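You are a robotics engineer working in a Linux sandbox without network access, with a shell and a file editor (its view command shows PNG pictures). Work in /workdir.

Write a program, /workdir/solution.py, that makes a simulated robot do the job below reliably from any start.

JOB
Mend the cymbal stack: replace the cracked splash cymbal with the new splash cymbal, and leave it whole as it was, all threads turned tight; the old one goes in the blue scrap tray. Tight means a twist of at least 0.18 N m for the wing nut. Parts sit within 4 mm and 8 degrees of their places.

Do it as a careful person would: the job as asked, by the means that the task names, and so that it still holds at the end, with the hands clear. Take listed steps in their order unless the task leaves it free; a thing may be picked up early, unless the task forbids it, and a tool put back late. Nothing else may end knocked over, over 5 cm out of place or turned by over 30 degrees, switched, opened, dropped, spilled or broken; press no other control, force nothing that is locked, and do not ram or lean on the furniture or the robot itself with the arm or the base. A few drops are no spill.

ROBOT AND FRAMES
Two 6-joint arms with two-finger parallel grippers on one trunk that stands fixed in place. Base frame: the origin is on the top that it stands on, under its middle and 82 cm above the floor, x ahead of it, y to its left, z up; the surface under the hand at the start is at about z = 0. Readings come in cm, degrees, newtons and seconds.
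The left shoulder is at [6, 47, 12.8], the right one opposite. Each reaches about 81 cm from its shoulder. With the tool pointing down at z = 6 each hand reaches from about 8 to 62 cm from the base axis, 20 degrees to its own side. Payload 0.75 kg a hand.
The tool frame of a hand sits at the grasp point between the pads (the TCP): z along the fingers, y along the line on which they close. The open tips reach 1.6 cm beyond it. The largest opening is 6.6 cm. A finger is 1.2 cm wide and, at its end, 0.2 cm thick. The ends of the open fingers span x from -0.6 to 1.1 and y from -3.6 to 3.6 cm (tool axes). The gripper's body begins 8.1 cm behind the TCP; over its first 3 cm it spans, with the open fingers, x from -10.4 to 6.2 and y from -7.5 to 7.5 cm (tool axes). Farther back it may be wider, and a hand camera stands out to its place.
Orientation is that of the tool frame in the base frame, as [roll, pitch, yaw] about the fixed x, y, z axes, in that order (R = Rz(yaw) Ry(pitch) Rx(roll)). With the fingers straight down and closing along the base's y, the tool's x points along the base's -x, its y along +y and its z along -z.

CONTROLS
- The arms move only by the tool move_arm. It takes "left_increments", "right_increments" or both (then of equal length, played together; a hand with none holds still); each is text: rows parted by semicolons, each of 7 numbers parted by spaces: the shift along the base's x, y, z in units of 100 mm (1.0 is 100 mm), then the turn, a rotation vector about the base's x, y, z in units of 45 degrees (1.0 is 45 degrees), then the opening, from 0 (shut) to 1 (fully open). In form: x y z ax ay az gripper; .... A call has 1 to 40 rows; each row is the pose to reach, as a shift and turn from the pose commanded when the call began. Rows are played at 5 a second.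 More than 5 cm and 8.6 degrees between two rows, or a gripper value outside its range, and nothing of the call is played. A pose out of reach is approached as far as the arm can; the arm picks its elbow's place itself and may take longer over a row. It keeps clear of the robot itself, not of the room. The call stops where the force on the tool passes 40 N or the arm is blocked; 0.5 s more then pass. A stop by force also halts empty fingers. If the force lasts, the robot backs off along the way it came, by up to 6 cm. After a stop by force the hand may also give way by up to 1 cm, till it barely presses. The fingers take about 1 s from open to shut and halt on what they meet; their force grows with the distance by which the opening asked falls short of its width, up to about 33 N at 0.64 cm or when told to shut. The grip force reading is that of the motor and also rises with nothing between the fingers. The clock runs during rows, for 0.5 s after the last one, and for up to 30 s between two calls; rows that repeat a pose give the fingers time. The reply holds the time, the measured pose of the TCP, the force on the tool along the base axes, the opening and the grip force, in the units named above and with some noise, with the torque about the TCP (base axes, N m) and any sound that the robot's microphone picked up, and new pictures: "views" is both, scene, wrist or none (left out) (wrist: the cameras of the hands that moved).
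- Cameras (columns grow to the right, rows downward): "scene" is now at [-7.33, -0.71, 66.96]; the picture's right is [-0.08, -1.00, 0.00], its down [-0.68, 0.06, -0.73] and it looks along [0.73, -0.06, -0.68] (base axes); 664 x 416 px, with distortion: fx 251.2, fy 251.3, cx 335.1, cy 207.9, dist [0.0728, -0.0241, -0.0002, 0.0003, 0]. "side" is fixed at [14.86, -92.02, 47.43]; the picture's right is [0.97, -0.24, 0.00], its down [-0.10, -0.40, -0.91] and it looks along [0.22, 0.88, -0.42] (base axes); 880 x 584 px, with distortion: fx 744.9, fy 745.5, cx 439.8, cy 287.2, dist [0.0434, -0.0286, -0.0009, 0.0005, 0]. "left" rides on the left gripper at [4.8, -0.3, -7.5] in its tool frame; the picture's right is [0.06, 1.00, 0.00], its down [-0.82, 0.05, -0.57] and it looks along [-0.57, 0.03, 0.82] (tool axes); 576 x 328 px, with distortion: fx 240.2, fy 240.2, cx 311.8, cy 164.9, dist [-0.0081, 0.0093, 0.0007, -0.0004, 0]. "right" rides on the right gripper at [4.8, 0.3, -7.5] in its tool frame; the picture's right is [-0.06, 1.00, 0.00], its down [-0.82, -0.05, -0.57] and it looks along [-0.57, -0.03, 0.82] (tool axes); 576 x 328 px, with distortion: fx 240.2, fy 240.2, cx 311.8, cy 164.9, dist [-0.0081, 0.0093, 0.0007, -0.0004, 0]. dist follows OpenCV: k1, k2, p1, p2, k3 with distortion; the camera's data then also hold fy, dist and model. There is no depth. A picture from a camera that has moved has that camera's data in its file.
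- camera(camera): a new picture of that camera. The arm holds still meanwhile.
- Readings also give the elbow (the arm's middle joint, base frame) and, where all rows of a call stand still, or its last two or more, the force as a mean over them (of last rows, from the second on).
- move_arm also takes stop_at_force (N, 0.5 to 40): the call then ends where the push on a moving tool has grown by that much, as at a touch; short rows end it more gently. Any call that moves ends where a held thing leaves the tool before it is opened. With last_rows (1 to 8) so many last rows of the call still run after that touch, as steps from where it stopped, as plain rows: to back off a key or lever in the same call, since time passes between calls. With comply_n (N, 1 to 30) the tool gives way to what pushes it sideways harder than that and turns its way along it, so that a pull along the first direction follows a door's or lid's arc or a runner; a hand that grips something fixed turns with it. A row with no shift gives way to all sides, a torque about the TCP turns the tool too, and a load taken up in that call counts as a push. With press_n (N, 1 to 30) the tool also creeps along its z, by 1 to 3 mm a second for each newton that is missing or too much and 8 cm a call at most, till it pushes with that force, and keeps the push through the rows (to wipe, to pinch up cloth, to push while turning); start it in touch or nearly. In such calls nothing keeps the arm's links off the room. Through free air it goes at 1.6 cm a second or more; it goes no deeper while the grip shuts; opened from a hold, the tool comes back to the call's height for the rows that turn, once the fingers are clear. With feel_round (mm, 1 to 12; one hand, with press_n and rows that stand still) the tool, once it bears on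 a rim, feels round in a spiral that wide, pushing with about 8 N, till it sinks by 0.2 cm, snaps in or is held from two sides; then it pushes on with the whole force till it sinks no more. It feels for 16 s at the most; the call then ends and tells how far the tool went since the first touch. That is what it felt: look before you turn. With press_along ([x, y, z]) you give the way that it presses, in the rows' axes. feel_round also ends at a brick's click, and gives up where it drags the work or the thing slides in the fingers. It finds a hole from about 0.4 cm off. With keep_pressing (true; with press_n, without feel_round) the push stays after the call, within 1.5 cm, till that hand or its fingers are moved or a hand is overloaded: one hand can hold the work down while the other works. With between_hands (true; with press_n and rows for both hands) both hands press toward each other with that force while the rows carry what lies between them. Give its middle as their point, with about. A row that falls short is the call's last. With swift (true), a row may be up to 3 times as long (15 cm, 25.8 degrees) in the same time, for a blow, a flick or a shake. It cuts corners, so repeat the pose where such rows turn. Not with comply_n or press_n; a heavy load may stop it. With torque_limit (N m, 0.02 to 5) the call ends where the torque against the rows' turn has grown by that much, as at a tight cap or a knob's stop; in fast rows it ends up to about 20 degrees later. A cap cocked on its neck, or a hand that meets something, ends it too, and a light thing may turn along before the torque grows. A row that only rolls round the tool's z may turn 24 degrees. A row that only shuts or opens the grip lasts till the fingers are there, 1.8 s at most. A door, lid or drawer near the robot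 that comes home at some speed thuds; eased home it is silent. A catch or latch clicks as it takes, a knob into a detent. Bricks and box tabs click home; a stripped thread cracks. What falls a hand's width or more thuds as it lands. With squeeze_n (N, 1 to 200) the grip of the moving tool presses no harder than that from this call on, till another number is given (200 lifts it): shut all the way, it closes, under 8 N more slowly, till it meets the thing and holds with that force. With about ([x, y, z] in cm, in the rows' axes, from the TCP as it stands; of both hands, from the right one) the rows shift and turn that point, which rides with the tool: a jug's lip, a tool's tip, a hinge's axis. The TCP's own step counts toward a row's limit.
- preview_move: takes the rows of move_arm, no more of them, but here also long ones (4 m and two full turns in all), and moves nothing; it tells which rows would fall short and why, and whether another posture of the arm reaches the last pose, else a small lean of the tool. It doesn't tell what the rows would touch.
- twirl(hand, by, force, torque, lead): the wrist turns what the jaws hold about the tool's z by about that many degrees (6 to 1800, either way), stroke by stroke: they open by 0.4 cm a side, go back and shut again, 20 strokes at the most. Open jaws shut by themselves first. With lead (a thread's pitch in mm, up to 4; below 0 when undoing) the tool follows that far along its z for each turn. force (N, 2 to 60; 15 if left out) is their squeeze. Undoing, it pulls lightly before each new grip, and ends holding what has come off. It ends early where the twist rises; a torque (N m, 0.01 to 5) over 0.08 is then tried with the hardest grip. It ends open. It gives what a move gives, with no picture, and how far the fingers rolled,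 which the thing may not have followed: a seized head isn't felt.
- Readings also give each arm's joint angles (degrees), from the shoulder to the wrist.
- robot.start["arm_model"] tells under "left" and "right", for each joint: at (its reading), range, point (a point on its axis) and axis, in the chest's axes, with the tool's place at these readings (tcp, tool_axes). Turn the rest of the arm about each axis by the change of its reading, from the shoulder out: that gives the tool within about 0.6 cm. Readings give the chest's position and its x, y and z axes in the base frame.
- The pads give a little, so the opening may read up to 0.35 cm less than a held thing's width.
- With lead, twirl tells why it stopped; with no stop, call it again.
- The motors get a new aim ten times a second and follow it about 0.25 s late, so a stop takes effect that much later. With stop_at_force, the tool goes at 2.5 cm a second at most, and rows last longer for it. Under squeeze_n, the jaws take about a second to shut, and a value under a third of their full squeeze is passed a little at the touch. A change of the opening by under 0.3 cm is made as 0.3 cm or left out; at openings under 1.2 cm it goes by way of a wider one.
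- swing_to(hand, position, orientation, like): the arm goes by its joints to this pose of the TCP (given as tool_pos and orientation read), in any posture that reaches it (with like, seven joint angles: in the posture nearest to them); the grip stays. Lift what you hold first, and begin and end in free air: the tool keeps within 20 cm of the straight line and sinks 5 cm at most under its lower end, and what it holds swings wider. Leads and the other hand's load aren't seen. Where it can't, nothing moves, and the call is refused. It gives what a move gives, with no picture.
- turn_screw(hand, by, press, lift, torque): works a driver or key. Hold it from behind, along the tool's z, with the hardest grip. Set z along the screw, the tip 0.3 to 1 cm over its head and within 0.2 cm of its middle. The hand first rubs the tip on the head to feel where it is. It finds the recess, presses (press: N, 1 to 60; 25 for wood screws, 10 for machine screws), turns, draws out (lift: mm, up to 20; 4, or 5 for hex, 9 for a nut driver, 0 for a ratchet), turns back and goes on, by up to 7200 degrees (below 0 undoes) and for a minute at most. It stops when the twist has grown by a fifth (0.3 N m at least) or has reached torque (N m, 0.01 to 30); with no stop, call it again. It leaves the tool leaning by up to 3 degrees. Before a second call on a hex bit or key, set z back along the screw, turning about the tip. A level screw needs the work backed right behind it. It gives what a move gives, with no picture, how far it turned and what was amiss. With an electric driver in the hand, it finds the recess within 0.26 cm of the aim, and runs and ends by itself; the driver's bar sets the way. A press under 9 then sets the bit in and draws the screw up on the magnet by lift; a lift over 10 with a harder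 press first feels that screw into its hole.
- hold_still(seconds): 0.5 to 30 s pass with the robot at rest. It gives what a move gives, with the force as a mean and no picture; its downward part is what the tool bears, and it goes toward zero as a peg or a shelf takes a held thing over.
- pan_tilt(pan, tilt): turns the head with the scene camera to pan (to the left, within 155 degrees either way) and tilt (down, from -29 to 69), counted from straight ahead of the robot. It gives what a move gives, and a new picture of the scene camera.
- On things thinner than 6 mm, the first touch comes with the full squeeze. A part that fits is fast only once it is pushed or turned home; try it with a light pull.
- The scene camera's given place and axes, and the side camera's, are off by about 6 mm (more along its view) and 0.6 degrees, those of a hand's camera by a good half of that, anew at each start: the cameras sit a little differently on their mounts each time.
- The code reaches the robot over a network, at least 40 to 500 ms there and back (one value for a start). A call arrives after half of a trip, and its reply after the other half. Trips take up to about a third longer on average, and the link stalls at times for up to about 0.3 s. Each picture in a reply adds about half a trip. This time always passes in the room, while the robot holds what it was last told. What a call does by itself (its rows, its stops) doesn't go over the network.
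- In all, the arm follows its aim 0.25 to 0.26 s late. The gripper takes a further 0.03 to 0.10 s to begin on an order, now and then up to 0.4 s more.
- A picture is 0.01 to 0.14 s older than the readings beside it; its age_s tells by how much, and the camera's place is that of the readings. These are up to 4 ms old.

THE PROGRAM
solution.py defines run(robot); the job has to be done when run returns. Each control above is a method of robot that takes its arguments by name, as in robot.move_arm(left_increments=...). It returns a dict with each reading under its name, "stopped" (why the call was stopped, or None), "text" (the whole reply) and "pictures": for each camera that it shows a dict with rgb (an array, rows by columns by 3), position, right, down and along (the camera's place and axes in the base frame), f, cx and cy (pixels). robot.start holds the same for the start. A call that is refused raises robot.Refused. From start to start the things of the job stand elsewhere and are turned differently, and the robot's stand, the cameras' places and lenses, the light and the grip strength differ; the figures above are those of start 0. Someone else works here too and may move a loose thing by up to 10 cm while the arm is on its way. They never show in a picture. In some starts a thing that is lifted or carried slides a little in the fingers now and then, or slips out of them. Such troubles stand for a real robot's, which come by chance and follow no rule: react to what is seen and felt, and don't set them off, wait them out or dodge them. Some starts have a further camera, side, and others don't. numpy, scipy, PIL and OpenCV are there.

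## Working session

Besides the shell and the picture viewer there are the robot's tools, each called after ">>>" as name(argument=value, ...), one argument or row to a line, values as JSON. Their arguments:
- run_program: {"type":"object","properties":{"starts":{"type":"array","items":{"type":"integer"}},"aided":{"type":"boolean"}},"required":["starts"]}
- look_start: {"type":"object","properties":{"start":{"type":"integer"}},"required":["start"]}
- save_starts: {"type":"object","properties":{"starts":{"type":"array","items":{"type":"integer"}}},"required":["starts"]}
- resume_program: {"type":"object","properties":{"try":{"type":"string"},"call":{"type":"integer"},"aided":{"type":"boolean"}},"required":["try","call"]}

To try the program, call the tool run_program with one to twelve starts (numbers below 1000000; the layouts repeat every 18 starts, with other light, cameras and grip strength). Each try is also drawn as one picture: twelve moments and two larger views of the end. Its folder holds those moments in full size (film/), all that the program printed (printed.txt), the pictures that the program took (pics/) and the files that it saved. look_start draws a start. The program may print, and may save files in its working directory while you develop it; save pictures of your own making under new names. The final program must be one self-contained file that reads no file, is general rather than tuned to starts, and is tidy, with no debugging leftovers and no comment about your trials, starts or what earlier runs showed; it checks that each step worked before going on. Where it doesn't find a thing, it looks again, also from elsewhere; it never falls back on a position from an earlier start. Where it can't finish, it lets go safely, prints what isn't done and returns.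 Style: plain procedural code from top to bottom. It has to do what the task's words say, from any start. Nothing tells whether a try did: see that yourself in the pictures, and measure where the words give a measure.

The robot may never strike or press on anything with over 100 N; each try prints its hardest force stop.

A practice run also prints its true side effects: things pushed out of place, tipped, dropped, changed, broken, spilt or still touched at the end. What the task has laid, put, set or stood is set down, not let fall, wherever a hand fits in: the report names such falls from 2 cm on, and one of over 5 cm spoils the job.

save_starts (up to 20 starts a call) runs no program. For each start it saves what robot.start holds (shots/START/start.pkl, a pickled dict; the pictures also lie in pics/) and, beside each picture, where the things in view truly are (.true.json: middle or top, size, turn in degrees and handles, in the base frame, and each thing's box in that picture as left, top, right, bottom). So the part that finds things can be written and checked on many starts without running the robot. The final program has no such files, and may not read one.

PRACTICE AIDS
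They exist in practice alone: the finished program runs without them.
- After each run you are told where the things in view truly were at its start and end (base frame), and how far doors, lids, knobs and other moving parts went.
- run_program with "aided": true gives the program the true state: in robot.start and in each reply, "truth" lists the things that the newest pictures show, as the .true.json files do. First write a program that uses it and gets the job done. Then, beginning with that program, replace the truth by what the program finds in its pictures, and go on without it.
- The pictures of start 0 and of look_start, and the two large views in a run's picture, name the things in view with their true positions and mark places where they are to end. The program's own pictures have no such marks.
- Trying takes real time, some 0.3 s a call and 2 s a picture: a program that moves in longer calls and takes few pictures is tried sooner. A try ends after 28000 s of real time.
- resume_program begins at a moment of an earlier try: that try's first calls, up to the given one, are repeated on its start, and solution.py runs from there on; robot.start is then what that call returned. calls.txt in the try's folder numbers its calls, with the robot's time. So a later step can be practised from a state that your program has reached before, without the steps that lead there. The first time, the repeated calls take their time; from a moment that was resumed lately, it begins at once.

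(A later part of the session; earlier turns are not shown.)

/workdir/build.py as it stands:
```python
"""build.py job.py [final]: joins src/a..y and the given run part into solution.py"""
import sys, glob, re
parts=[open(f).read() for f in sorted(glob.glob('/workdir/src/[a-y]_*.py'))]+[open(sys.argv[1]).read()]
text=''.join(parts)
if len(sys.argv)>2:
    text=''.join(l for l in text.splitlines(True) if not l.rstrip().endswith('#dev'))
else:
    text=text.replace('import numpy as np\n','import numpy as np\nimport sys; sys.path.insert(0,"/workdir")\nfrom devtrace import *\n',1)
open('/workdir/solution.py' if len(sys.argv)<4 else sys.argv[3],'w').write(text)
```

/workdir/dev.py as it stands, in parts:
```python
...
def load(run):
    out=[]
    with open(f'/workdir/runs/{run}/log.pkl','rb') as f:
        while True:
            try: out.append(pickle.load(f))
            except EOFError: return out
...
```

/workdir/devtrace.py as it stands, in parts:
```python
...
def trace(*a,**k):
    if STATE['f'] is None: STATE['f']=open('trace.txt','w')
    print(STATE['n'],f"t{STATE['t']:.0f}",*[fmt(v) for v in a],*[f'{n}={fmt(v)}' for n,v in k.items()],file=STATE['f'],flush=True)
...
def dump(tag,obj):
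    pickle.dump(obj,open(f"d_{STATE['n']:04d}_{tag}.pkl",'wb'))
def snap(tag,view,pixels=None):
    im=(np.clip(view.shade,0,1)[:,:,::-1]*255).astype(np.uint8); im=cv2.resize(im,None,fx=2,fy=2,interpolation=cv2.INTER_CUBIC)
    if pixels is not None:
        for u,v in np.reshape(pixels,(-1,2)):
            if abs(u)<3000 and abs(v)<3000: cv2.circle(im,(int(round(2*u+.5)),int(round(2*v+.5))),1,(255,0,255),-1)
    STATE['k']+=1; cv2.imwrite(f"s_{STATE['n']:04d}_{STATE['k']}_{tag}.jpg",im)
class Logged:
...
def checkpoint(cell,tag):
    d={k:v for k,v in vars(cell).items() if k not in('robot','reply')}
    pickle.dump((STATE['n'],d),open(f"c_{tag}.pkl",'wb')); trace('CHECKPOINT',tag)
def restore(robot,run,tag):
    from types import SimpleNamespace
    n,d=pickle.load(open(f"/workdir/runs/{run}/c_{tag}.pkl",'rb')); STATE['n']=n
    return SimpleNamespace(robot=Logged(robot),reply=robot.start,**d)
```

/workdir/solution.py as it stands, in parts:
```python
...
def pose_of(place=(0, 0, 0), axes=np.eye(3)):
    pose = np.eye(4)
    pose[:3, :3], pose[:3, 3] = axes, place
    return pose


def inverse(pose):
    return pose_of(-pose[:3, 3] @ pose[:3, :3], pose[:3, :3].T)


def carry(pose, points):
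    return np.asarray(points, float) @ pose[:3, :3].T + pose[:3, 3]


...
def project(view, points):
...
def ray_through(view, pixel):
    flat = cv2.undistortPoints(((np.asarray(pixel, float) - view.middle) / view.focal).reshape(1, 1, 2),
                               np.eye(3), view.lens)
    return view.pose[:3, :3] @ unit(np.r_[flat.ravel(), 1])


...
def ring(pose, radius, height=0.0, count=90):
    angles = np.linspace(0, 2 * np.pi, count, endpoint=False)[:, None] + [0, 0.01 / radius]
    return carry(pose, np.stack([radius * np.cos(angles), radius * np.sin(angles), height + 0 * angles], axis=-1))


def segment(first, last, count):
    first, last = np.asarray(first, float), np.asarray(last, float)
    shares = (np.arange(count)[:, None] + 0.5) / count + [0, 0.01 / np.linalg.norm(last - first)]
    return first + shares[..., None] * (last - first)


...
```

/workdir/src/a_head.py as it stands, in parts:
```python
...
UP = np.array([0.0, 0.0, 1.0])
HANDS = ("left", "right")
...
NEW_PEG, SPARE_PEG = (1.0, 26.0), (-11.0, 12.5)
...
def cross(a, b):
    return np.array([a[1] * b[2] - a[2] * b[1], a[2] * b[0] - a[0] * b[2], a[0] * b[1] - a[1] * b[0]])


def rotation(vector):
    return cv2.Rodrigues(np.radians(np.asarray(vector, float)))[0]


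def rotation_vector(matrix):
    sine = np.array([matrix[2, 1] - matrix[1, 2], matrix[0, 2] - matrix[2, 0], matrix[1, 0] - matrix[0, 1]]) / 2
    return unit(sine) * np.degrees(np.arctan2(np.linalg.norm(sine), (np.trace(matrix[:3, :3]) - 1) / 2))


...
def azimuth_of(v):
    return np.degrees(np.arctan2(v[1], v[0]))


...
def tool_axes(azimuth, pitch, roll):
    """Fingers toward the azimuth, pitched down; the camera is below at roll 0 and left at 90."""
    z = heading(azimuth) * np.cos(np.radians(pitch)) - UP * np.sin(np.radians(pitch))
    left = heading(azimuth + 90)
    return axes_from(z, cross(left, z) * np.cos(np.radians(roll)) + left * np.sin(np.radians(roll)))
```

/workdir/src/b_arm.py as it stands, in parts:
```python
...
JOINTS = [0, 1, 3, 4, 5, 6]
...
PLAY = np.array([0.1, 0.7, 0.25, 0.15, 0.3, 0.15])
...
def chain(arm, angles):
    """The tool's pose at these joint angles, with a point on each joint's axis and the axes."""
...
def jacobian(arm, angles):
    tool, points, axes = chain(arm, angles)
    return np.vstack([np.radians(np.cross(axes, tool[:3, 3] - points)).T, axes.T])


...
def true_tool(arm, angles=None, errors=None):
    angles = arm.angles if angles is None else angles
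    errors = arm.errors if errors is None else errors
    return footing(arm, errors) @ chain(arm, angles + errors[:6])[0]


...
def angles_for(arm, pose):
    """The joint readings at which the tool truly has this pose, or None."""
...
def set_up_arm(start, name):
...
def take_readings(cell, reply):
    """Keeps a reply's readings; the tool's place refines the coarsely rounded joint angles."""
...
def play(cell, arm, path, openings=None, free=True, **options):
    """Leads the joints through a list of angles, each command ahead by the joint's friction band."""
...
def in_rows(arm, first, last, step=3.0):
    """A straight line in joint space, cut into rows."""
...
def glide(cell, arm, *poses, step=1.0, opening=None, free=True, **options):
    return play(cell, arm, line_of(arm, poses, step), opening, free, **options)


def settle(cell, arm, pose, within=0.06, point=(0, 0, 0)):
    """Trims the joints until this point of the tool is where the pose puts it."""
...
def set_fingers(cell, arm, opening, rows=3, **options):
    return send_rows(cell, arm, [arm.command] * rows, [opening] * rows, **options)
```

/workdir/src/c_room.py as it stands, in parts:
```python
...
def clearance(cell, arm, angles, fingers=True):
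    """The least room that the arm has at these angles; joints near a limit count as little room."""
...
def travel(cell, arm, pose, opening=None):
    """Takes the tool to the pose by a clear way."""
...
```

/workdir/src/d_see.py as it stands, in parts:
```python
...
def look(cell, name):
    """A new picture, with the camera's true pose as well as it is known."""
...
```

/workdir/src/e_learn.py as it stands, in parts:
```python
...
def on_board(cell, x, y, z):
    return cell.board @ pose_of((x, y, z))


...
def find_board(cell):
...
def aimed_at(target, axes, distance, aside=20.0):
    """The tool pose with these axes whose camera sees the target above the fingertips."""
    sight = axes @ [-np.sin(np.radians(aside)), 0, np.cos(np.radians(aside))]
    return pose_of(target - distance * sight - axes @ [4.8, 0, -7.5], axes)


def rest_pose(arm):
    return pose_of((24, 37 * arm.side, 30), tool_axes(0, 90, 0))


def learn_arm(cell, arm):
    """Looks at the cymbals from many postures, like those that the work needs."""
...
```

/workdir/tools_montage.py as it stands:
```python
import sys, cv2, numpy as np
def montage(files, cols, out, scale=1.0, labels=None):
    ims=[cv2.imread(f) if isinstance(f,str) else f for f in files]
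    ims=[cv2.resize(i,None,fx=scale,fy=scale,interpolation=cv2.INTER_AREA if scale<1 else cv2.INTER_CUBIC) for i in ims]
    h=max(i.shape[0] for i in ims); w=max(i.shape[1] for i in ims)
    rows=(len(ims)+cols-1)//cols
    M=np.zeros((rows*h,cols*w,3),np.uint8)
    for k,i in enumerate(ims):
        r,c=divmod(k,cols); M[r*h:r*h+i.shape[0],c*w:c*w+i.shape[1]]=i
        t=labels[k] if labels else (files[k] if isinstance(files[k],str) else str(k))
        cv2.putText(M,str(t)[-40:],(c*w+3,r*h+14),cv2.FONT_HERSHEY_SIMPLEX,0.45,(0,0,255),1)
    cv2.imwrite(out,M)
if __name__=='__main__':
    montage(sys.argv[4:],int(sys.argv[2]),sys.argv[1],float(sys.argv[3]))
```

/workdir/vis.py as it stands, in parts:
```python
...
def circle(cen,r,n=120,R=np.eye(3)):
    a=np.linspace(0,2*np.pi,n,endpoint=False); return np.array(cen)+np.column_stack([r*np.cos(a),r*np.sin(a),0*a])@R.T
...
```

```bash
cd /workdir && cat > xb.py <<'EOF'


def begin(robot):
    robot=Logged(robot)
    cell = SimpleNamespace(robot=robot, arms={name: set_up_arm(robot.start, name) for name in HANDS})
    take_readings(cell, robot.start)
    for arm in cell.arms.values():
        play(cell, arm, in_rows(arm, arm.angles, angles_for(arm, rest_pose(arm))))
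    view=find_board(cell)
    trace('board',cell.board[:3,3],azimuth_of(cell.board[:3,0]),cell.head_error[:3,3],rotation_vector(cell.head_error))
    for arm in cell.arms.values():
        learn_arm(cell,arm)
        trace('errors',arm.errors)
        travel(cell,arm,rest_pose(arm))
    checkpoint(cell,'learnt')
    return cell
EOF
cat xb.py > x2.py; cat >> x2.py <<'EOF'
def run(robot):
    cell=begin(robot)
    arm=cell.arms['right']
    nut=on_board(cell,0,0,12.5)[:3,3]; peg=on_board(cell,*SPARE_PEG,5)[:3,3]; felt=on_board(cell,0,0,9)[:3,3]
    for tag,t,ax,d,aside in (('nut',nut,(0,85,0),14,35),('nut',nut,(60,80,90),14,35),('nut',nut,(90,40,-90),15,10),('nut',nut,(90,12,90),20,10),('nut',nut,(90,12,-90),20,10),('nut',nut,(50,20,-90),18,10),
            ('nut',nut,(60,70,180),14,35),('peg',peg,(80,50,-90),18,10),('peg',peg,(60,70,0),18,25),('peg',peg,(70,60,180),18,25)):
        pose=aimed_at(t,tool_axes(*ax),d,aside); q=angles_for(arm,pose)
        c=None if q is None else clearance(cell,arm,q)
        trace(tag,ax,c)
        if c is not None and c>1:
            travel(cell,arm,pose); v=look(cell,arm.name); dump(tag,v); snap(tag,v)
    travel(cell,arm,rest_pose(arm))
EOF
python3 build.py x2.py
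```

```text
(no output)
```

>>> run_program(
  starts=[4],
)

```text
start 4: the program ran to its end; ended at 223 s after 84 calls; force stops 0; side effects: none; picture: runs/008_start4/film.png
truly, at the start (base frame, cm): new splash cymbal middle [29.3, 26.0, 5.4], turned -90.0 degrees; bell cymbal middle [28.3, 0.0, 10.0], turned -90.0 degrees; wing nut middle [28.3, 0.0, 12.4], turned -90.0 degrees; cracked splash cymbal middle [28.3, 0.0, 7.2], turned -90.0 degrees; scrap top [25.8, -25.0, 1.2], turned -90.0 degrees; cymbal stand middle [28.3, 0.0, 6.9], turned -90.0 degrees; cymbal leaflet middle [52.8, 3.2, 13.3], turned -92.0 degrees; cymbal board middle [25.8, -0.5, 3.8], turned -90.0 degrees; blue scrap tray middle [25.8, -25.0, 2.2], turned -90.0 degrees
truly, at the end (base frame, cm): new splash cymbal middle [29.3, 26.0, 5.4], turned -90.0 degrees; bell cymbal middle [28.3, 0.0, 10.0], turned -90.0 degrees; wing nut middle [28.3, 0.0, 12.4], turned -90.0 degrees; cracked splash cymbal middle [28.3, 0.0, 7.2], turned -90.0 degrees; scrap top [25.8, -25.0, 1.2], turned -90.0 degrees; blue scrap tray middle [25.8, -25.0, 2.2], turned -90.0 degrees
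```

```bash
cd /workdir && cut -c1-200 runs/008_start4/trace.txt; python3 tools_montage.py v/m.png 3 0.55 runs/008_start4/s_*.jpg
```

```text
4 t7 board [29.01  0.18  0.  ] 0.16 [-1.38 -0.38  0.44] [-0.33  1.21  0.  ]
6 t11 learn left miss=[ 0.45  0.35  0.1  -0.36 -1.   -1.81] share=0.97 count=170
8 t17 learn left miss=[ 0.35 -0.07 -0.02 -0.28  0.45 -0.02] share=0.99 count=167
11 t25 learn left miss=[ 0.07 -0.06 -0.02  0.07 -0.01 -0.03] share=0.96 count=161
14 t35 learn left miss=[ 0.01 -0.03 -0.02 -0.14  0.03 -0.06] share=0.96 count=141
17 t44 learn left miss=[-0.   -0.01  0.02  0.03 -0.13  0.2 ] share=0.88 count=124
19 t47 learn left miss=[ 0.07 -0.06  0.01 -0.12 -0.06  0.11] share=0.89 count=166
22 t56 learn left miss=[ 0.03  0.    0.01  0.05  0.03 -0.04] share=0.93 count=186
26 t71 learn left miss=[ 0.02  0.    0.01  0.1   0.07 -0.11] share=0.93 count=129
28 t75 learn left miss=[-0.05  0.05 -0.01 -0.1  -0.19  0.09] share=0.99 count=169
31 t84 learn left miss=[ 0.03  0.03  0.   -0.04  0.   -0.12] share=0.91 count=121
31 t84 errors [-0.15  0.06  0.1   0.04 -0.61 -1.95  0.43  0.19 -0.04 -0.08 -0.13  0.28 -0.03 -0.1  -0.19 -0.25  0.06]
34 t92 learn right miss=[ 1.11  0.76 -0.43 -1.38 -4.12 -0.76] share=0.82 count=170
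36 t97 learn right miss=[-0.69 -0.07 -0.11 -0.63 -0.44 -0.21] share=0.97 count=153
39 t107 learn right miss=[-0.11 -0.03  0.02  0.02 -0.25  0.07] share=0.95 count=177
42 t115 learn right miss=[0.06 0.16 0.05 0.14 0.09 0.13] share=0.80 count=136
44 t118 learn right miss=[-0.04  0.02  0.08  0.05 -0.03 -0.36] share=0.74 count=139
46 t120 learn right miss=[-0.02  0.02  0.04 -0.07 -0.02 -0.07] share=0.77 count=126
49 t128 learn right miss=[ 0.04  0.01  0.03 -0.06 -0.12  0.28] share=0.90 count=118
51 t130 learn right miss=[ 0.08  0.    0.02 -0.04 -0.03  0.38] share=0.79 count=149
53 t135 learn right miss=[ 0.04 -0.04 -0.04  0.13  0.12  0.05] share=0.99 count=135
55 t141 learn right miss=[-0.01 -0.03 -0.06  0.08  0.01  0.02] share=0.91 count=113
55 t141 errors [ 1.47  0.76 -0.75 -4.37 -0.27  2.1   0.33  0.43 -0.12 -0.34 -0.36 -0.02 -0.23  0.24  0.02 -0.32  0.09]
56 t146 CHECKPOINT learnt
56 t146 nut (0, 85, 0) 3.42
58 t150 nut (60, 80, 90) 3.14
60 t152 nut (90, 40, -90) 2.38
63 t162 nut (90, 12, 90) 3.03
66 t171 nut (90, 12, -90) 3.03
69 t179 nut (50, 20, -90) 2.51
74 t194 nut (60, 70, 180) None
74 t194 peg (80, 50, -90) 3.46
77 t200 peg (60, 70, 0) 3.05
79 t205 peg (70, 60, 180) 3.37
```

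View /workdir/v/m.png

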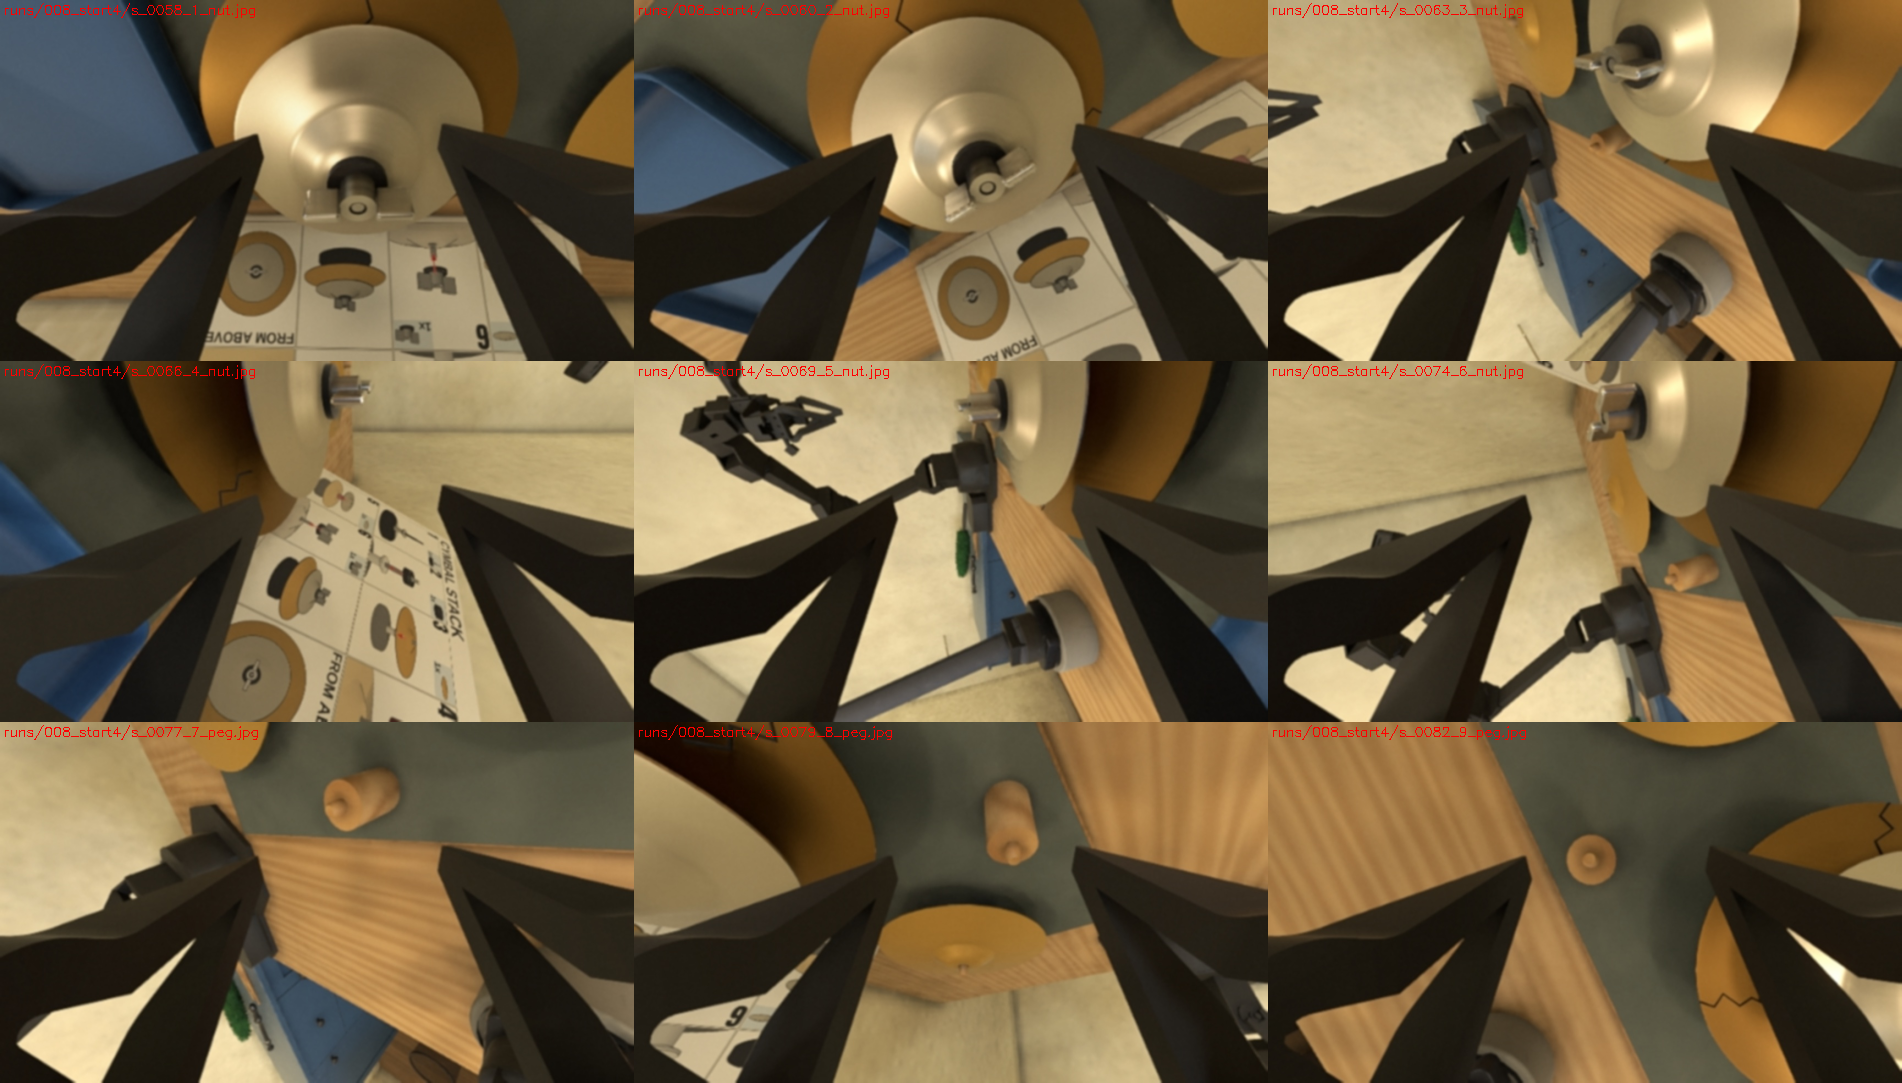

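```bash
cd /workdir && cat > ov.py <<'EOF'
import sys,pickle,glob,numpy as np,cv2
sys.path.insert(0,'/workdir')
from tools_montage import montage
import solution as S
from solution import *
from types import SimpleNamespace
np.set_printoptions(precision=2,suppress=True,linewidth=200)
def cell_of(run,tag):
    n,d=pickle.load(open(f'/workdir/runs/{run}/c_{tag}.pkl','rb')); return SimpleNamespace(**d)
def views(run,tag): return [pickle.load(open(f,'rb')) for f in sorted(glob.glob(f'/workdir/runs/{run}/d_*_{tag}.pkl'))]
def crop(view,centre,radius,pts=(),size=460,gamma=.8,colors=((255,0,255),(0,255,0),(255,255,0),(0,0,255))):
    c=project(view,np.asarray(centre,float)); r=radius*view.focal[0]/carry(inverse(view.pose),centre)[2]
    k=size/(2*r); M=np.array([[k,0,size/2-k*c[0]],[0,k,size/2-k*c[1]]])
    im=cv2.warpAffine((np.clip(view.shade,0,1)**gamma*255).astype(np.uint8)[:,:,::-1].copy(),M,(size,size),flags=cv2.INTER_CUBIC)
    for i,P in enumerate(pts):
        P=np.asarray(P); P=P[:,0] if P.ndim==3 else P
        if len(P)==0: continue
        for u,v in project(view,P)*k+M[:,2]:
            if abs(u)<5000 and abs(v)<5000: cv2.circle(im,(int(round(u)),int(round(v))),1,colors[i%len(colors)],-1)
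    return im
def sheet(ims,cols,out='/workdir/v/m.png'):
    h=max(i.shape[0] for i in ims); w=max(i.shape[1] for i in ims)
    rows=-(-len(ims)//cols); M=np.zeros((rows*h,cols*w,3),np.uint8)
    for i,im in enumerate(ims): M[i//cols*h:i//cols*h+im.shape[0],i%cols*w:i%cols*w+im.shape[1]]=im
    cv2.imwrite(out,M)
def triangulate(vs,pixels):
    A=np.zeros((3,3));b=np.zeros(3)
    for v,p in zip(vs,pixels):
        d=ray_through(v,p); P=np.eye(3)-np.outer(d,d); A+=P; b+=P@v.pose[:3,3]
    return np.linalg.solve(A,b)
EOF
cat > /tmp/t.py <<'EOF'
import sys; sys.path.insert(0,'/workdir')
from ov import *
c=cell_of('008_start4','learnt'); B=c.board
rings=np.vstack([ring(B,1.6,11.0,40),ring(B,1.6,11.4,40),ring(B,.9,13,30),ring(B,.4,13,20)])
w=[]
for s in(1,-1):
  for x in(.225,-.225):
    w+=[segment((x,.8*s,13.8),(x,2.6*s,13.8),10),segment((x,.8*s,12),(x,2.6*s,12),10),segment((x,2.6*s,12),(x,2.6*s,13.8),10),segment((x,.8*s,12),(x,.8*s,13.8),10)]
w=carry(B,np.vstack(w))
ims=[crop(v,carry(B,(0,0,12)),4,[rings,w]) for v in views('008_start4','nut')]
P=B@pose_of((*SPARE_PEG,0))
rr=np.vstack([ring(P,1.4,.8,30),ring(P,1.4,6,30),ring(P,.4,7.5,12)])
ims+=[crop(v,carry(P,(0,0,4)),5,[rr]) for v in views('008_start4','peg')]
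sheet(ims,3)
EOF
python3 /tmp/t.py
```

```text
(no output)
```

View /workdir/v/m.png

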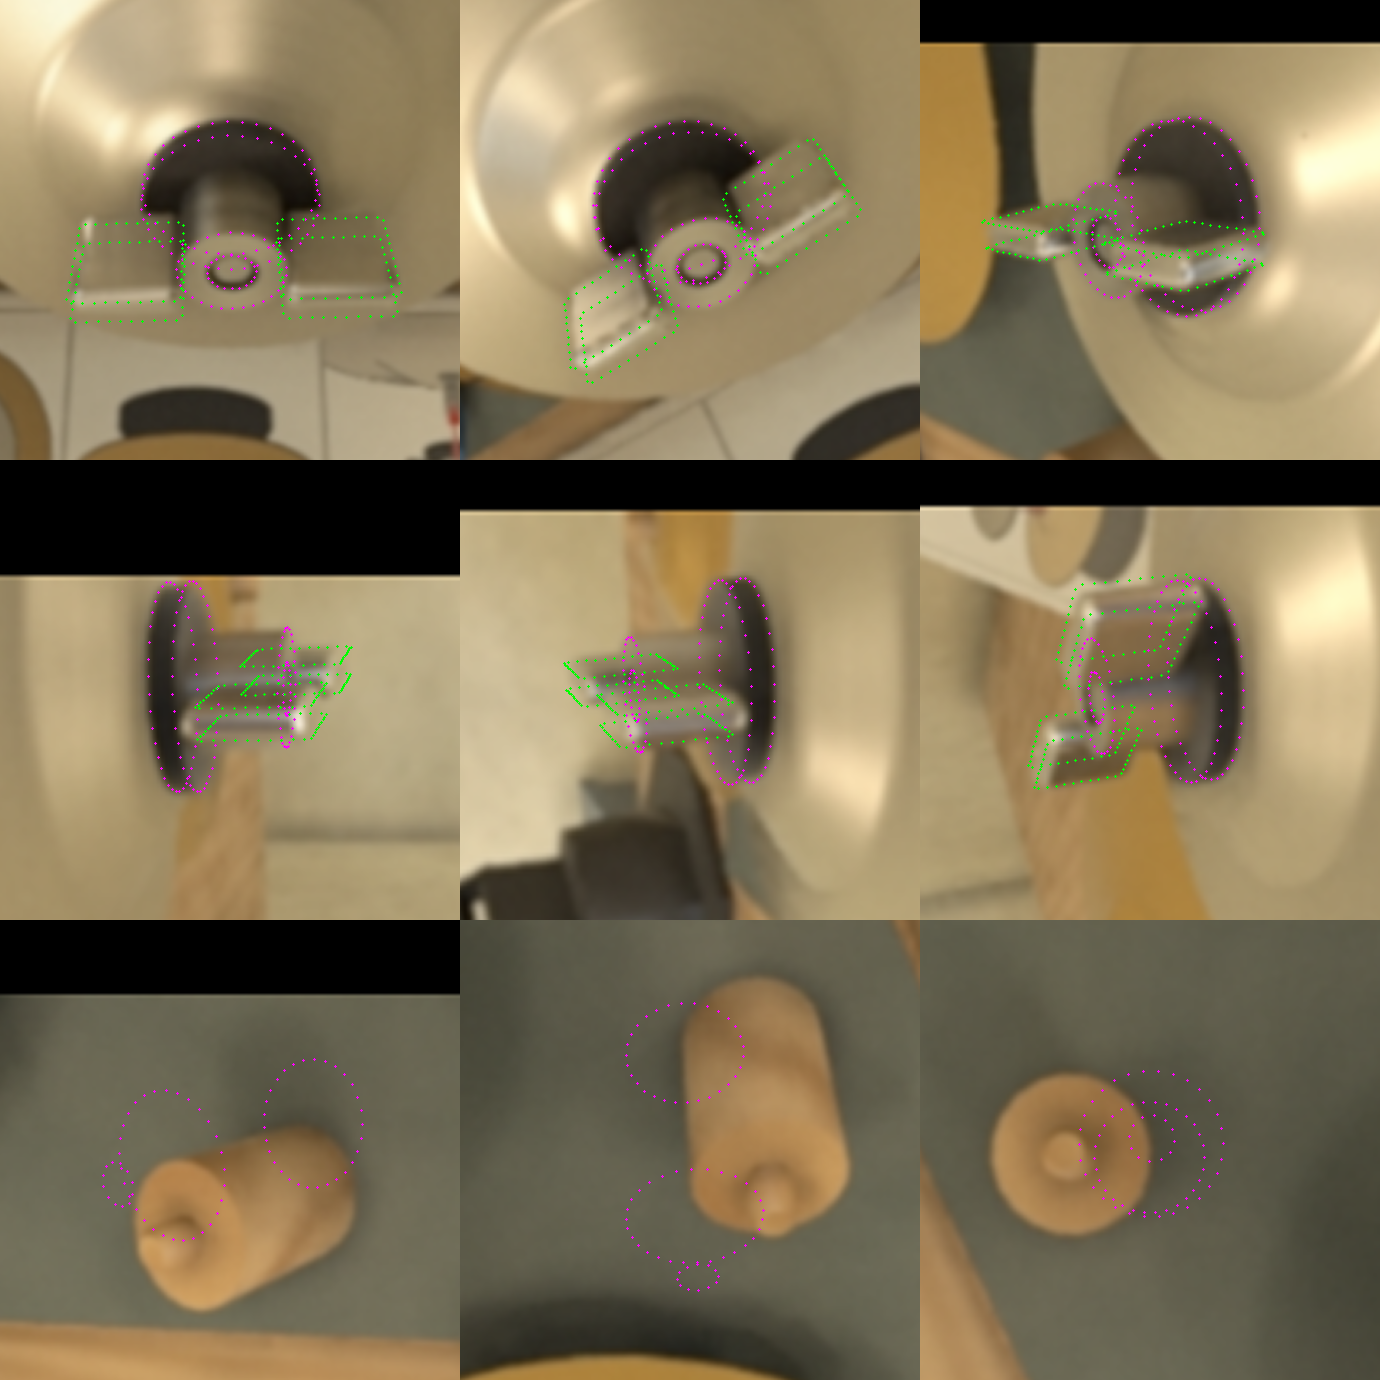

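```bash
cd /workdir && cat >> ov.py <<'EOF'
def uncrop(view,centre,radius,px,size=460):
    c=project(view,np.asarray(centre,float)); r=radius*view.focal[0]/carry(inverse(view.pose),centre)[2]
    return c+(np.asarray(px,float)%size-size/2)*2*r/size
EOF
cat > /tmp/t.py <<'EOF'
import sys; sys.path.insert(0,'/workdir')
from ov import *
c=cell_of('008_start4','learnt'); B=c.board
P=B@pose_of((*SPARE_PEG,0)); vs=views('008_start4','peg'); cen=carry(P,(0,0,4))
for pts in ([(152,1255),(773,1218),(1063,1155)],[(187,1235),(770,1178),(1070,1155)]):
    print(carry(inverse(B),triangulate(vs,[uncrop(v,cen,5,p) for v,p in zip(vs,pts)])))
P=B@pose_of((-12.5,12,0))
rr=np.vstack([ring(P,1.6,.8,30),ring(P,1.6,5.6,30),ring(P,.4,6.8,12)])
sheet([crop(v,carry(P,(0,0,4)),5,[rr]) for v in vs],3)
EOF
python3 /tmp/t.py
cat > x3.py <<'EOF'


def upright_tool(cell, height, yaw):
    return pose_of(on_board(cell, 0, 0, height)[:3, 3], tool_axes(yaw, 90, 0))

def run(robot):
    cell=restore(robot,'008_start4','learnt'); take_readings(cell,robot.start)
    arm=cell.arms['right']
    for yaw in (0,180,90,-90):
        trace(yaw,angles_for(arm,upright_tool(cell,13,yaw)))
    def rep(tag):
        r=cell.reply; trace(tag,'pos',carry(inverse(cell.board),true_tool(arm)[:3,3]),'q',arm.angles,'w',arm.width,r['right_gripper_force'],'F',arm.force,'T',np.array(r['right_ft_torque']))
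    first=0
    travel(cell,arm,upright_tool(cell,17,first))
    glide(cell,arm,upright_tool(cell,13.1,first),step=.5); trace(settle(cell,arm,upright_tool(cell,13.1,first)))
    snap('down',look(cell,'right')); rep('down')
    set_fingers(cell,arm,0.0,rows=5,squeeze_n=20); rep('shut'); snap('shut',look(cell,'right'))
    for k in range(6):
        q=arm.angles+[0,0,0,0,0,-30]
        play(cell,arm,in_rows(arm,arm.angles,q),free=False); rep('turn')
    snap('turned',look(cell,'right')); snap('turned',look(cell,'scene'))
    set_fingers(cell,arm,1.0,rows=5); rep('open'); snap('open',look(cell,'right'))
EOF
python3 build.py x3.py
```

```text
[-12.57  12.95   6.5 ]
[-12.51  13.03   5.28]
```

>>> resume_program(
  try="runs/008_start4",
  call=56,
)

```text
start 4: the program ran to its end; ended at 170 s after 17 calls; force stops 0; side effects: none; picture: runs/009_start4/film.png
truly, at the start (base frame, cm): new splash cymbal middle [29.3, 26.0, 5.4], turned -90.0 degrees; bell cymbal middle [28.3, 0.0, 10.0], turned -90.0 degrees; wing nut middle [28.3, 0.0, 12.4], turned -90.0 degrees; cracked splash cymbal middle [28.3, 0.0, 7.2], turned -90.0 degrees; scrap top [25.8, -25.0, 1.2], turned -90.0 degrees; cymbal stand middle [28.3, 0.0, 6.9], turned -90.0 degrees; cymbal leaflet middle [52.8, 3.2, 13.3], turned -92.0 degrees; cymbal board middle [25.8, -0.5, 3.8], turned -90.0 degrees; blue scrap tray middle [25.8, -25.0, 2.2], turned -90.0 degrees
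truly, at the end (base frame, cm): new splash cymbal middle [29.3, 26.0, 5.4], turned -90.0 degrees; bell cymbal middle [28.3, 0.0, 10.0], turned -90.0 degrees; wing nut middle [28.3, 0.0, 12.4], turned 89.0 degrees; cracked splash cymbal middle [28.3, 0.0, 7.2], turned -90.0 degrees; scrap top [25.8, -25.0, 1.2], turned -90.0 degrees; cymbal stand middle [28.3, 0.0, 6.9], turned -90.0 degrees; cymbal board middle [25.8, -0.5, 3.8], turned -90.0 degrees; cymbal leaflet middle [52.8, 3.2, 13.3], turned -92.0 degrees; blue scrap tray middle [25.8, -25.0, 2.2], turned -90.0 degrees
```

```bash
cd /workdir && cut -c1-220 runs/009_start4/trace.txt; python3 tools_montage.py v/m.png 2 0.6 runs/009_start4/s_*.jpg; tail -3 runs/009_start4/calls.txt
```

```text
56 t146 0 [62.43 33.75 58.02  4.89 88.36 61.76]
56 t146 180 [  62.44   33.73   58.06    4.8    88.3  -118.23]
56 t146 90 [ 62.44  33.75  58.02   4.83  88.38 -28.23]
56 t146 -90 [ 62.43  33.73  58.06   4.87  88.28 151.76]
60 t155 0.04
61 t155 down pos [-0.01  0.02 13.1 ] q [62.33 33.79 57.77  5.22 88.59 61.7 ] w 6.60 0.00 F [ 1.4  4.2 -2.5] T [-0.15 -0.01  0.  ]
62 t157 shut pos [ 0.04  0.   13.09] q [62.31 33.76 57.83  5.1  88.5  61.7 ] w 5.11 17.30 F [ 4.4  5.9 -1.1] T [-0.25  0.33  0.04]
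64 t159 turn pos [ 0.04  0.04 13.1 ] q [62.17 33.64 58.03  5.52 88.21 31.6 ] w 5.11 17.40 F [4.5 8.3 0.8] T [-0.44 -0.15 -0.04]
65 t161 turn pos [ 0.02  0.05 13.15] q [61.97 33.6  58.02  6.09 88.22  1.7 ] w 5.11 17.50 F [-1.2 -0.3 -1.5] T [-0.2  -0.21 -0.03]
66 t163 turn pos [-0.02  0.03 13.23] q [ 61.67  33.91  57.36   6.92  89.05 -28.8 ] w 5.12 17.60 F [-1.3 -0.9 -2.7] T [ 0.13 -0.28 -0.08]
67 t164 turn pos [-0.02 -0.01 13.26] q [ 61.34  34.71  55.94   7.71  90.63 -59.  ] w 5.13 18.40 F [-0.7  0.2 -1.8] T [ 0.09 -0.16 -0.05]
68 t166 turn pos [ 0.   -0.02 13.37] q [ 61.08  35.95  53.6    8.29  93.03 -89.  ] w 5.13 18.20 F [ -6.2  -9.8 -14.5] T [ 0.52 -0.14 -0.11]
69 t168 turn pos [ 0.01 -0.   13.45] q [  61.01   37.48   50.82    8.5    95.73 -118.6 ] w 5.13 18.30 F [-1.6  0.2 -8.1] T [ 0.07 -0.03 -0.06]
72 t170 open pos [-0.01 -0.11 13.55] q [  61.04   37.49   50.62    8.32   96.22 -118.9 ] w 6.60 0.00 F [-1.8 -2.  -4.1] T [ 0.24 -0.05 -0.03]
71 168.3 s camera
72 170.1 s move_arm
73 170.2 s camera
```

View /workdir/v/m.png

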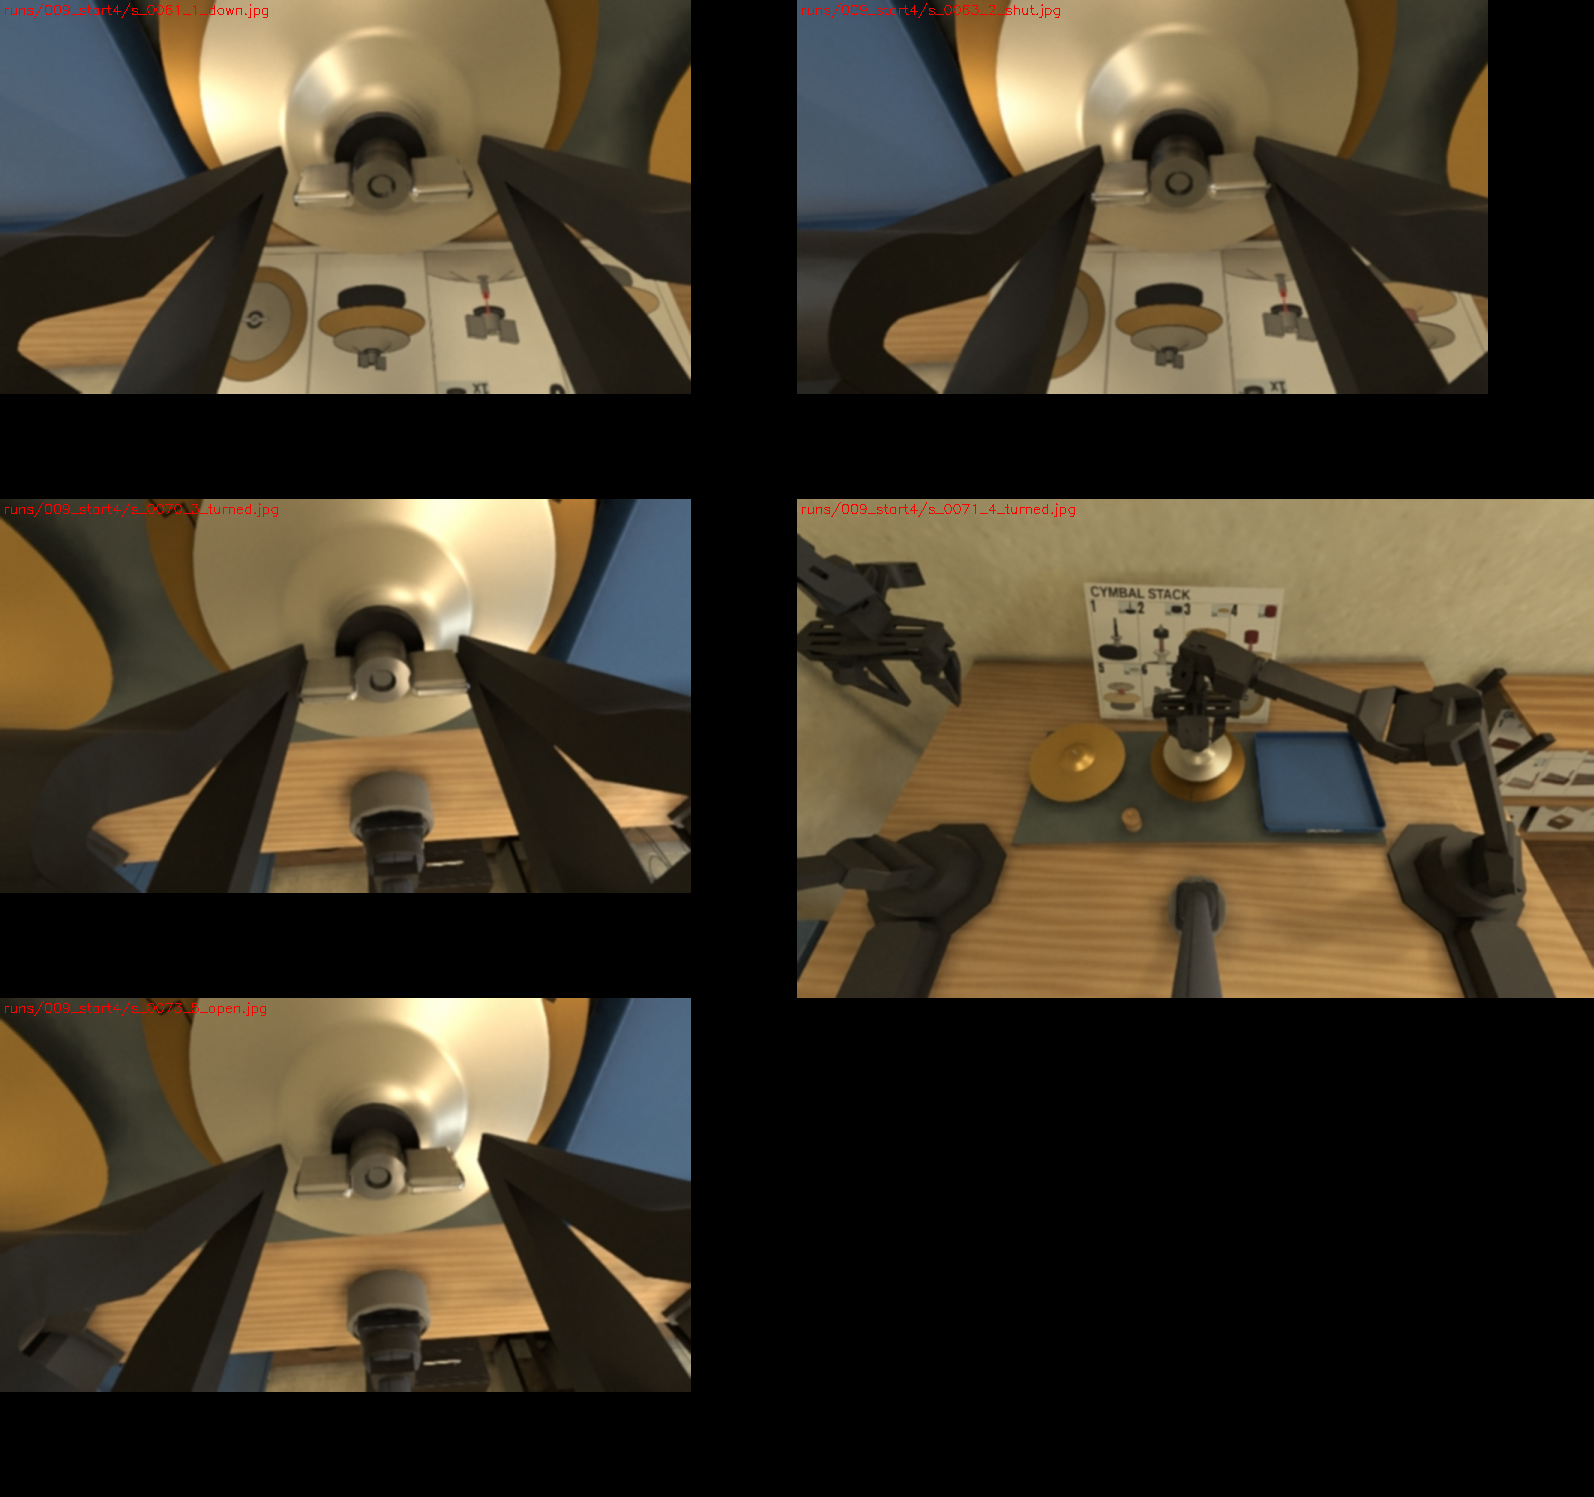

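```bash
cd /workdir && cat > /tmp/t.py <<'EOF'
import sys; sys.path.insert(0,'/workdir')
from ov import *
from scipy.optimize import least_squares
def load(run):
    f=open(f'/workdir/runs/{run}/log.pkl','rb'); L=[]
    while True:
        try: L.append(pickle.load(f))
        except EOFError: return L
L=load('007_start4')
st=pickle.load(open('/workdir/shots/4/start.pkl','rb'))
for name in HANDS:
    arm=set_up_arm(st,name); arm.limits=arm.limits+[-50,50]
    P=chain(arm,arm.command)[0]; P0=P.copy(); seq=[]
    for n,nm,kw,d in L[1:]:
        if nm=='move_arm' and name+'_increments' in kw:
            rows=np.array([[float(x) for x in r.split()] for r in kw[name+'_increments'].split(';')])
            Ps=[pose_of(P[:3,3]+10*r[:3],rotation(45*r[3:6])@P[:3,:3]) for r in rows]; P=Ps[-1]
            seq.append((Ps,np.array(d[name+'_joint angles'])[JOINTS]))
    Q=[[angles_for(arm,p) for p in Ps] for Ps,_ in seq]
    Ji=[[np.linalg.inv(jacobian(arm,q)) for q in qs] for qs in Q]
    def feats(q):
        t,pts,ax=chain(arm,q)
        r=lambda p,i: cross(p-pts[i],-UP)@ax[i]/30
        return np.array([[r(p,i) for i in range(6)] for p in (pts[2],pts[4],t[:3,3]-10*t[:3,2])])
    F=[feats(qs[-1]) for qs in Q]
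    def res(x):
        out=[]; a=arm.command.copy(); w=np.abs(x[6:12])
        for (Ps,m),qs,js,f in zip(seq,Q,Ji,F):
            sag=np.array([0,x[12]*f[1,1]+x[16]*f[0,1],x[13]*f[2,2],x[14]*f[2,3],x[15]*f[2,4],0])
            for p,q,j in zip(Ps,qs,js):
                c=q+j@np.r_[x[:3],p[:3,:3]@x[3:6]]+sag
                a=np.clip(a,c-w,c+w)
            out.append(m-a); a=m.copy()
        return np.array(out)
    x0=np.r_[np.zeros(6),PLAY,np.zeros(5)]
    r=least_squares(lambda x:res(x).ravel(),x0,loss='soft_l1',f_scale=.2)
    print(name,st[name+'_orientation'],r.x,res(x0).std(0),res(r.x).std(0))
    print(' E if upright',P0[:3,:3].T@rotation_vector(tool_axes(0,90,0)@P0[:3,:3].T), P0[:3,3]+r.x[:3])
EOF
python3 /tmp/t.py
```

```text
left [179.3, -0.5, 179.7] [-0.02  0.05  0.79  0.9  -0.71 -0.01  0.14  0.64  0.36  0.16  0.19  0.14  0.53  0.45  1.28  0.76  0.4 ] [0.2  0.43 0.64 0.59 0.8  0.54] [0.07 0.14 0.15 0.15 0.19 0.19]
 E if upright [ 0.74 -0.52 -0.27] [33.31 11.64 26.45]
right [-179.5, -0.6, -179.7] [ 0.01 -0.06  0.79 -0.94 -0.77  0.08  0.13  0.7   0.33  0.12  0.23  0.19  0.5   0.56  1.4   0.81  0.49] [0.18 0.35 0.62 0.83 0.6  0.72] [0.07 0.14 0.16 0.15 0.17 0.17]
 E if upright [-0.53 -0.62  0.35] [ 33.02 -12.41  26.47]
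```

```bash
cd /workdir && cat > x4.py <<'EOF'


def run(robot):
    robot=Logged(robot)
    cell = SimpleNamespace(robot=robot, arms={name: set_up_arm(robot.start, name) for name in HANDS})
    take_readings(cell, robot.start)
    for arm in cell.arms.values():
        play(cell, arm, in_rows(arm, arm.angles, angles_for(arm, rest_pose(arm))))
    view=find_board(cell)
    chance=np.random.default_rng(0)
    for arm in cell.arms.values():
        r=robot.swing_to(hand=arm.name,position=[24,37*arm.side,29],orientation=[180,0,180]); take_readings(cell,r)
        arm.command=angles_for(arm,pose_of((24,37*arm.side,29),tool_axes(0,90,0))); arm.sag*=0
        trace(arm.command,arm.angles,r[arm.name+'_tool_pos'],r[arm.name+'_orientation'])
        k=0
        while k<45:
            pose=pose_of((chance.uniform(15,42),chance.uniform(-10,35)*arm.side,chance.uniform(14,28)),tool_axes(chance.uniform(-110,-20)*arm.side,chance.uniform(-10,90),chance.uniform(-180,180)))
            q=angles_for(arm,pose)
            if q is None or clearance(cell,arm,q)<4: continue
            try: travel(cell,arm,pose)
            except Unfinished: continue
            k+=1
        travel(cell,arm,rest_pose(arm))
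EOF
python3 build.py x4.py
```

```text
(no output)
```

>>> run_program(
  starts=[4,0,21],
)

```text
start 4: the program ran to its end; ended at 634 s after 144 calls; force stops 0; side effects: none; picture: runs/010_start4/film.png
truly, at the start (base frame, cm): new splash cymbal middle [29.3, 26.0, 5.4], turned -90.0 degrees; bell cymbal middle [28.3, 0.0, 10.0], turned -90.0 degrees; wing nut middle [28.3, 0.0, 12.4], turned -90.0 degrees; cracked splash cymbal middle [28.3, 0.0, 7.2], turned -90.0 degrees; scrap top [25.8, -25.0, 1.2], turned -90.0 degrees; cymbal stand middle [28.3, 0.0, 6.9], turned -90.0 degrees; cymbal leaflet middle [52.8, 3.2, 13.3], turned -92.0 degrees; cymbal board middle [25.8, -0.5, 3.8], turned -90.0 degrees; blue scrap tray middle [25.8, -25.0, 2.2], turned -90.0 degrees
truly, at the end (base frame, cm): new splash cymbal middle [29.3, 26.0, 5.4], turned -90.0 degrees; bell cymbal middle [28.3, 0.0, 10.0], turned -90.0 degrees; wing nut middle [28.3, 0.0, 12.4], turned -90.0 degrees; cracked splash cymbal middle [28.3, 0.0, 7.2], turned -90.0 degrees; scrap top [25.8, -25.0, 1.2], turned -90.0 degrees; blue scrap tray middle [25.8, -25.0, 2.2], turned -90.0 degrees

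start 0: the program ran to its end; ended at 636 s after 147 calls; force stops 0; side effects: none; picture: runs/010_start0/film.png
truly, at the start (base frame, cm): new splash cymbal middle [39.3, 16.0, 5.4], turned -90.0 degrees; bell cymbal middle [38.3, -10.0, 10.0], turned -90.0 degrees; wing nut middle [38.3, -10.0, 12.4], turned -90.0 degrees; cracked splash cymbal middle [38.3, -10.0, 7.2], turned -90.0 degrees; scrap top [35.8, -35.0, 1.2], turned -90.0 degrees; blue scrap tray middle [35.8, -35.0, 2.2], turned -90.0 degrees; cymbal stand middle [38.3, -10.0, 6.9], turned -90.0 degrees; cymbal board middle [35.8, -10.5, 3.8], turned -90.0 degrees; cymbal leaflet middle [61.7, -15.8, 13.3], turned -88.0 degrees
truly, at the end (base frame, cm): new splash cymbal middle [39.3, 16.0, 5.4], turned -90.0 degrees; bell cymbal middle [38.3, -10.0, 10.0], turned -90.0 degrees; wing nut middle [38.3, -10.0, 12.4], turned -90.0 degrees; cracked splash cymbal middle [38.3, -10.0, 7.2], turned -90.0 degrees; scrap top [35.8, -35.0, 1.2], turned -90.0 degrees; blue scrap tray middle [35.8, -35.0, 2.2], turned -90.0 degrees; cymbal stand middle [38.3, -10.0, 6.9], turned -90.0 degrees; cymbal board middle [35.8, -10.5, 3.8], turned -90.0 degrees

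start 21: the program ran to its end; ended at 628 s after 142 calls; force stops 0; side effects: none; picture: runs/010_start21/film.png
truly, at the start (base frame, cm): new splash cymbal middle [39.3, 21.0, 5.4], turned -90.0 degrees; bell cymbal middle [38.3, -5.0, 10.0], turned -90.0 degrees; wing nut middle [38.3, -5.0, 12.4], turned -90.0 degrees; cracked splash cymbal middle [38.3, -5.0, 7.2], turned -90.0 degrees; scrap top [35.8, -30.0, 1.2], turned -90.0 degrees; cymbal stand middle [38.3, -5.0, 6.9], turned -90.0 degrees; blue scrap tray middle [35.8, -30.0, 2.2], turned -90.0 degrees; cymbal board middle [35.8, -5.5, 3.8], turned -90.0 degrees; cymbal leaflet middle [62.1, -7.3, 13.3], turned -88.0 degrees
truly, at the end (base frame, cm): new splash cymbal middle [39.3, 21.0, 5.4], turned -90.0 degrees; bell cymbal middle [38.3, -5.0, 10.0], turned -90.0 degrees; wing nut middle [38.3, -5.0, 12.4], turned -90.0 degrees; cracked splash cymbal middle [38.3, -5.0, 7.2], turned -90.0 degrees; scrap top [35.8, -30.0, 1.2], turned -90.0 degrees; blue scrap tray middle [35.8, -30.0, 2.2], turned -90.0 degrees
```

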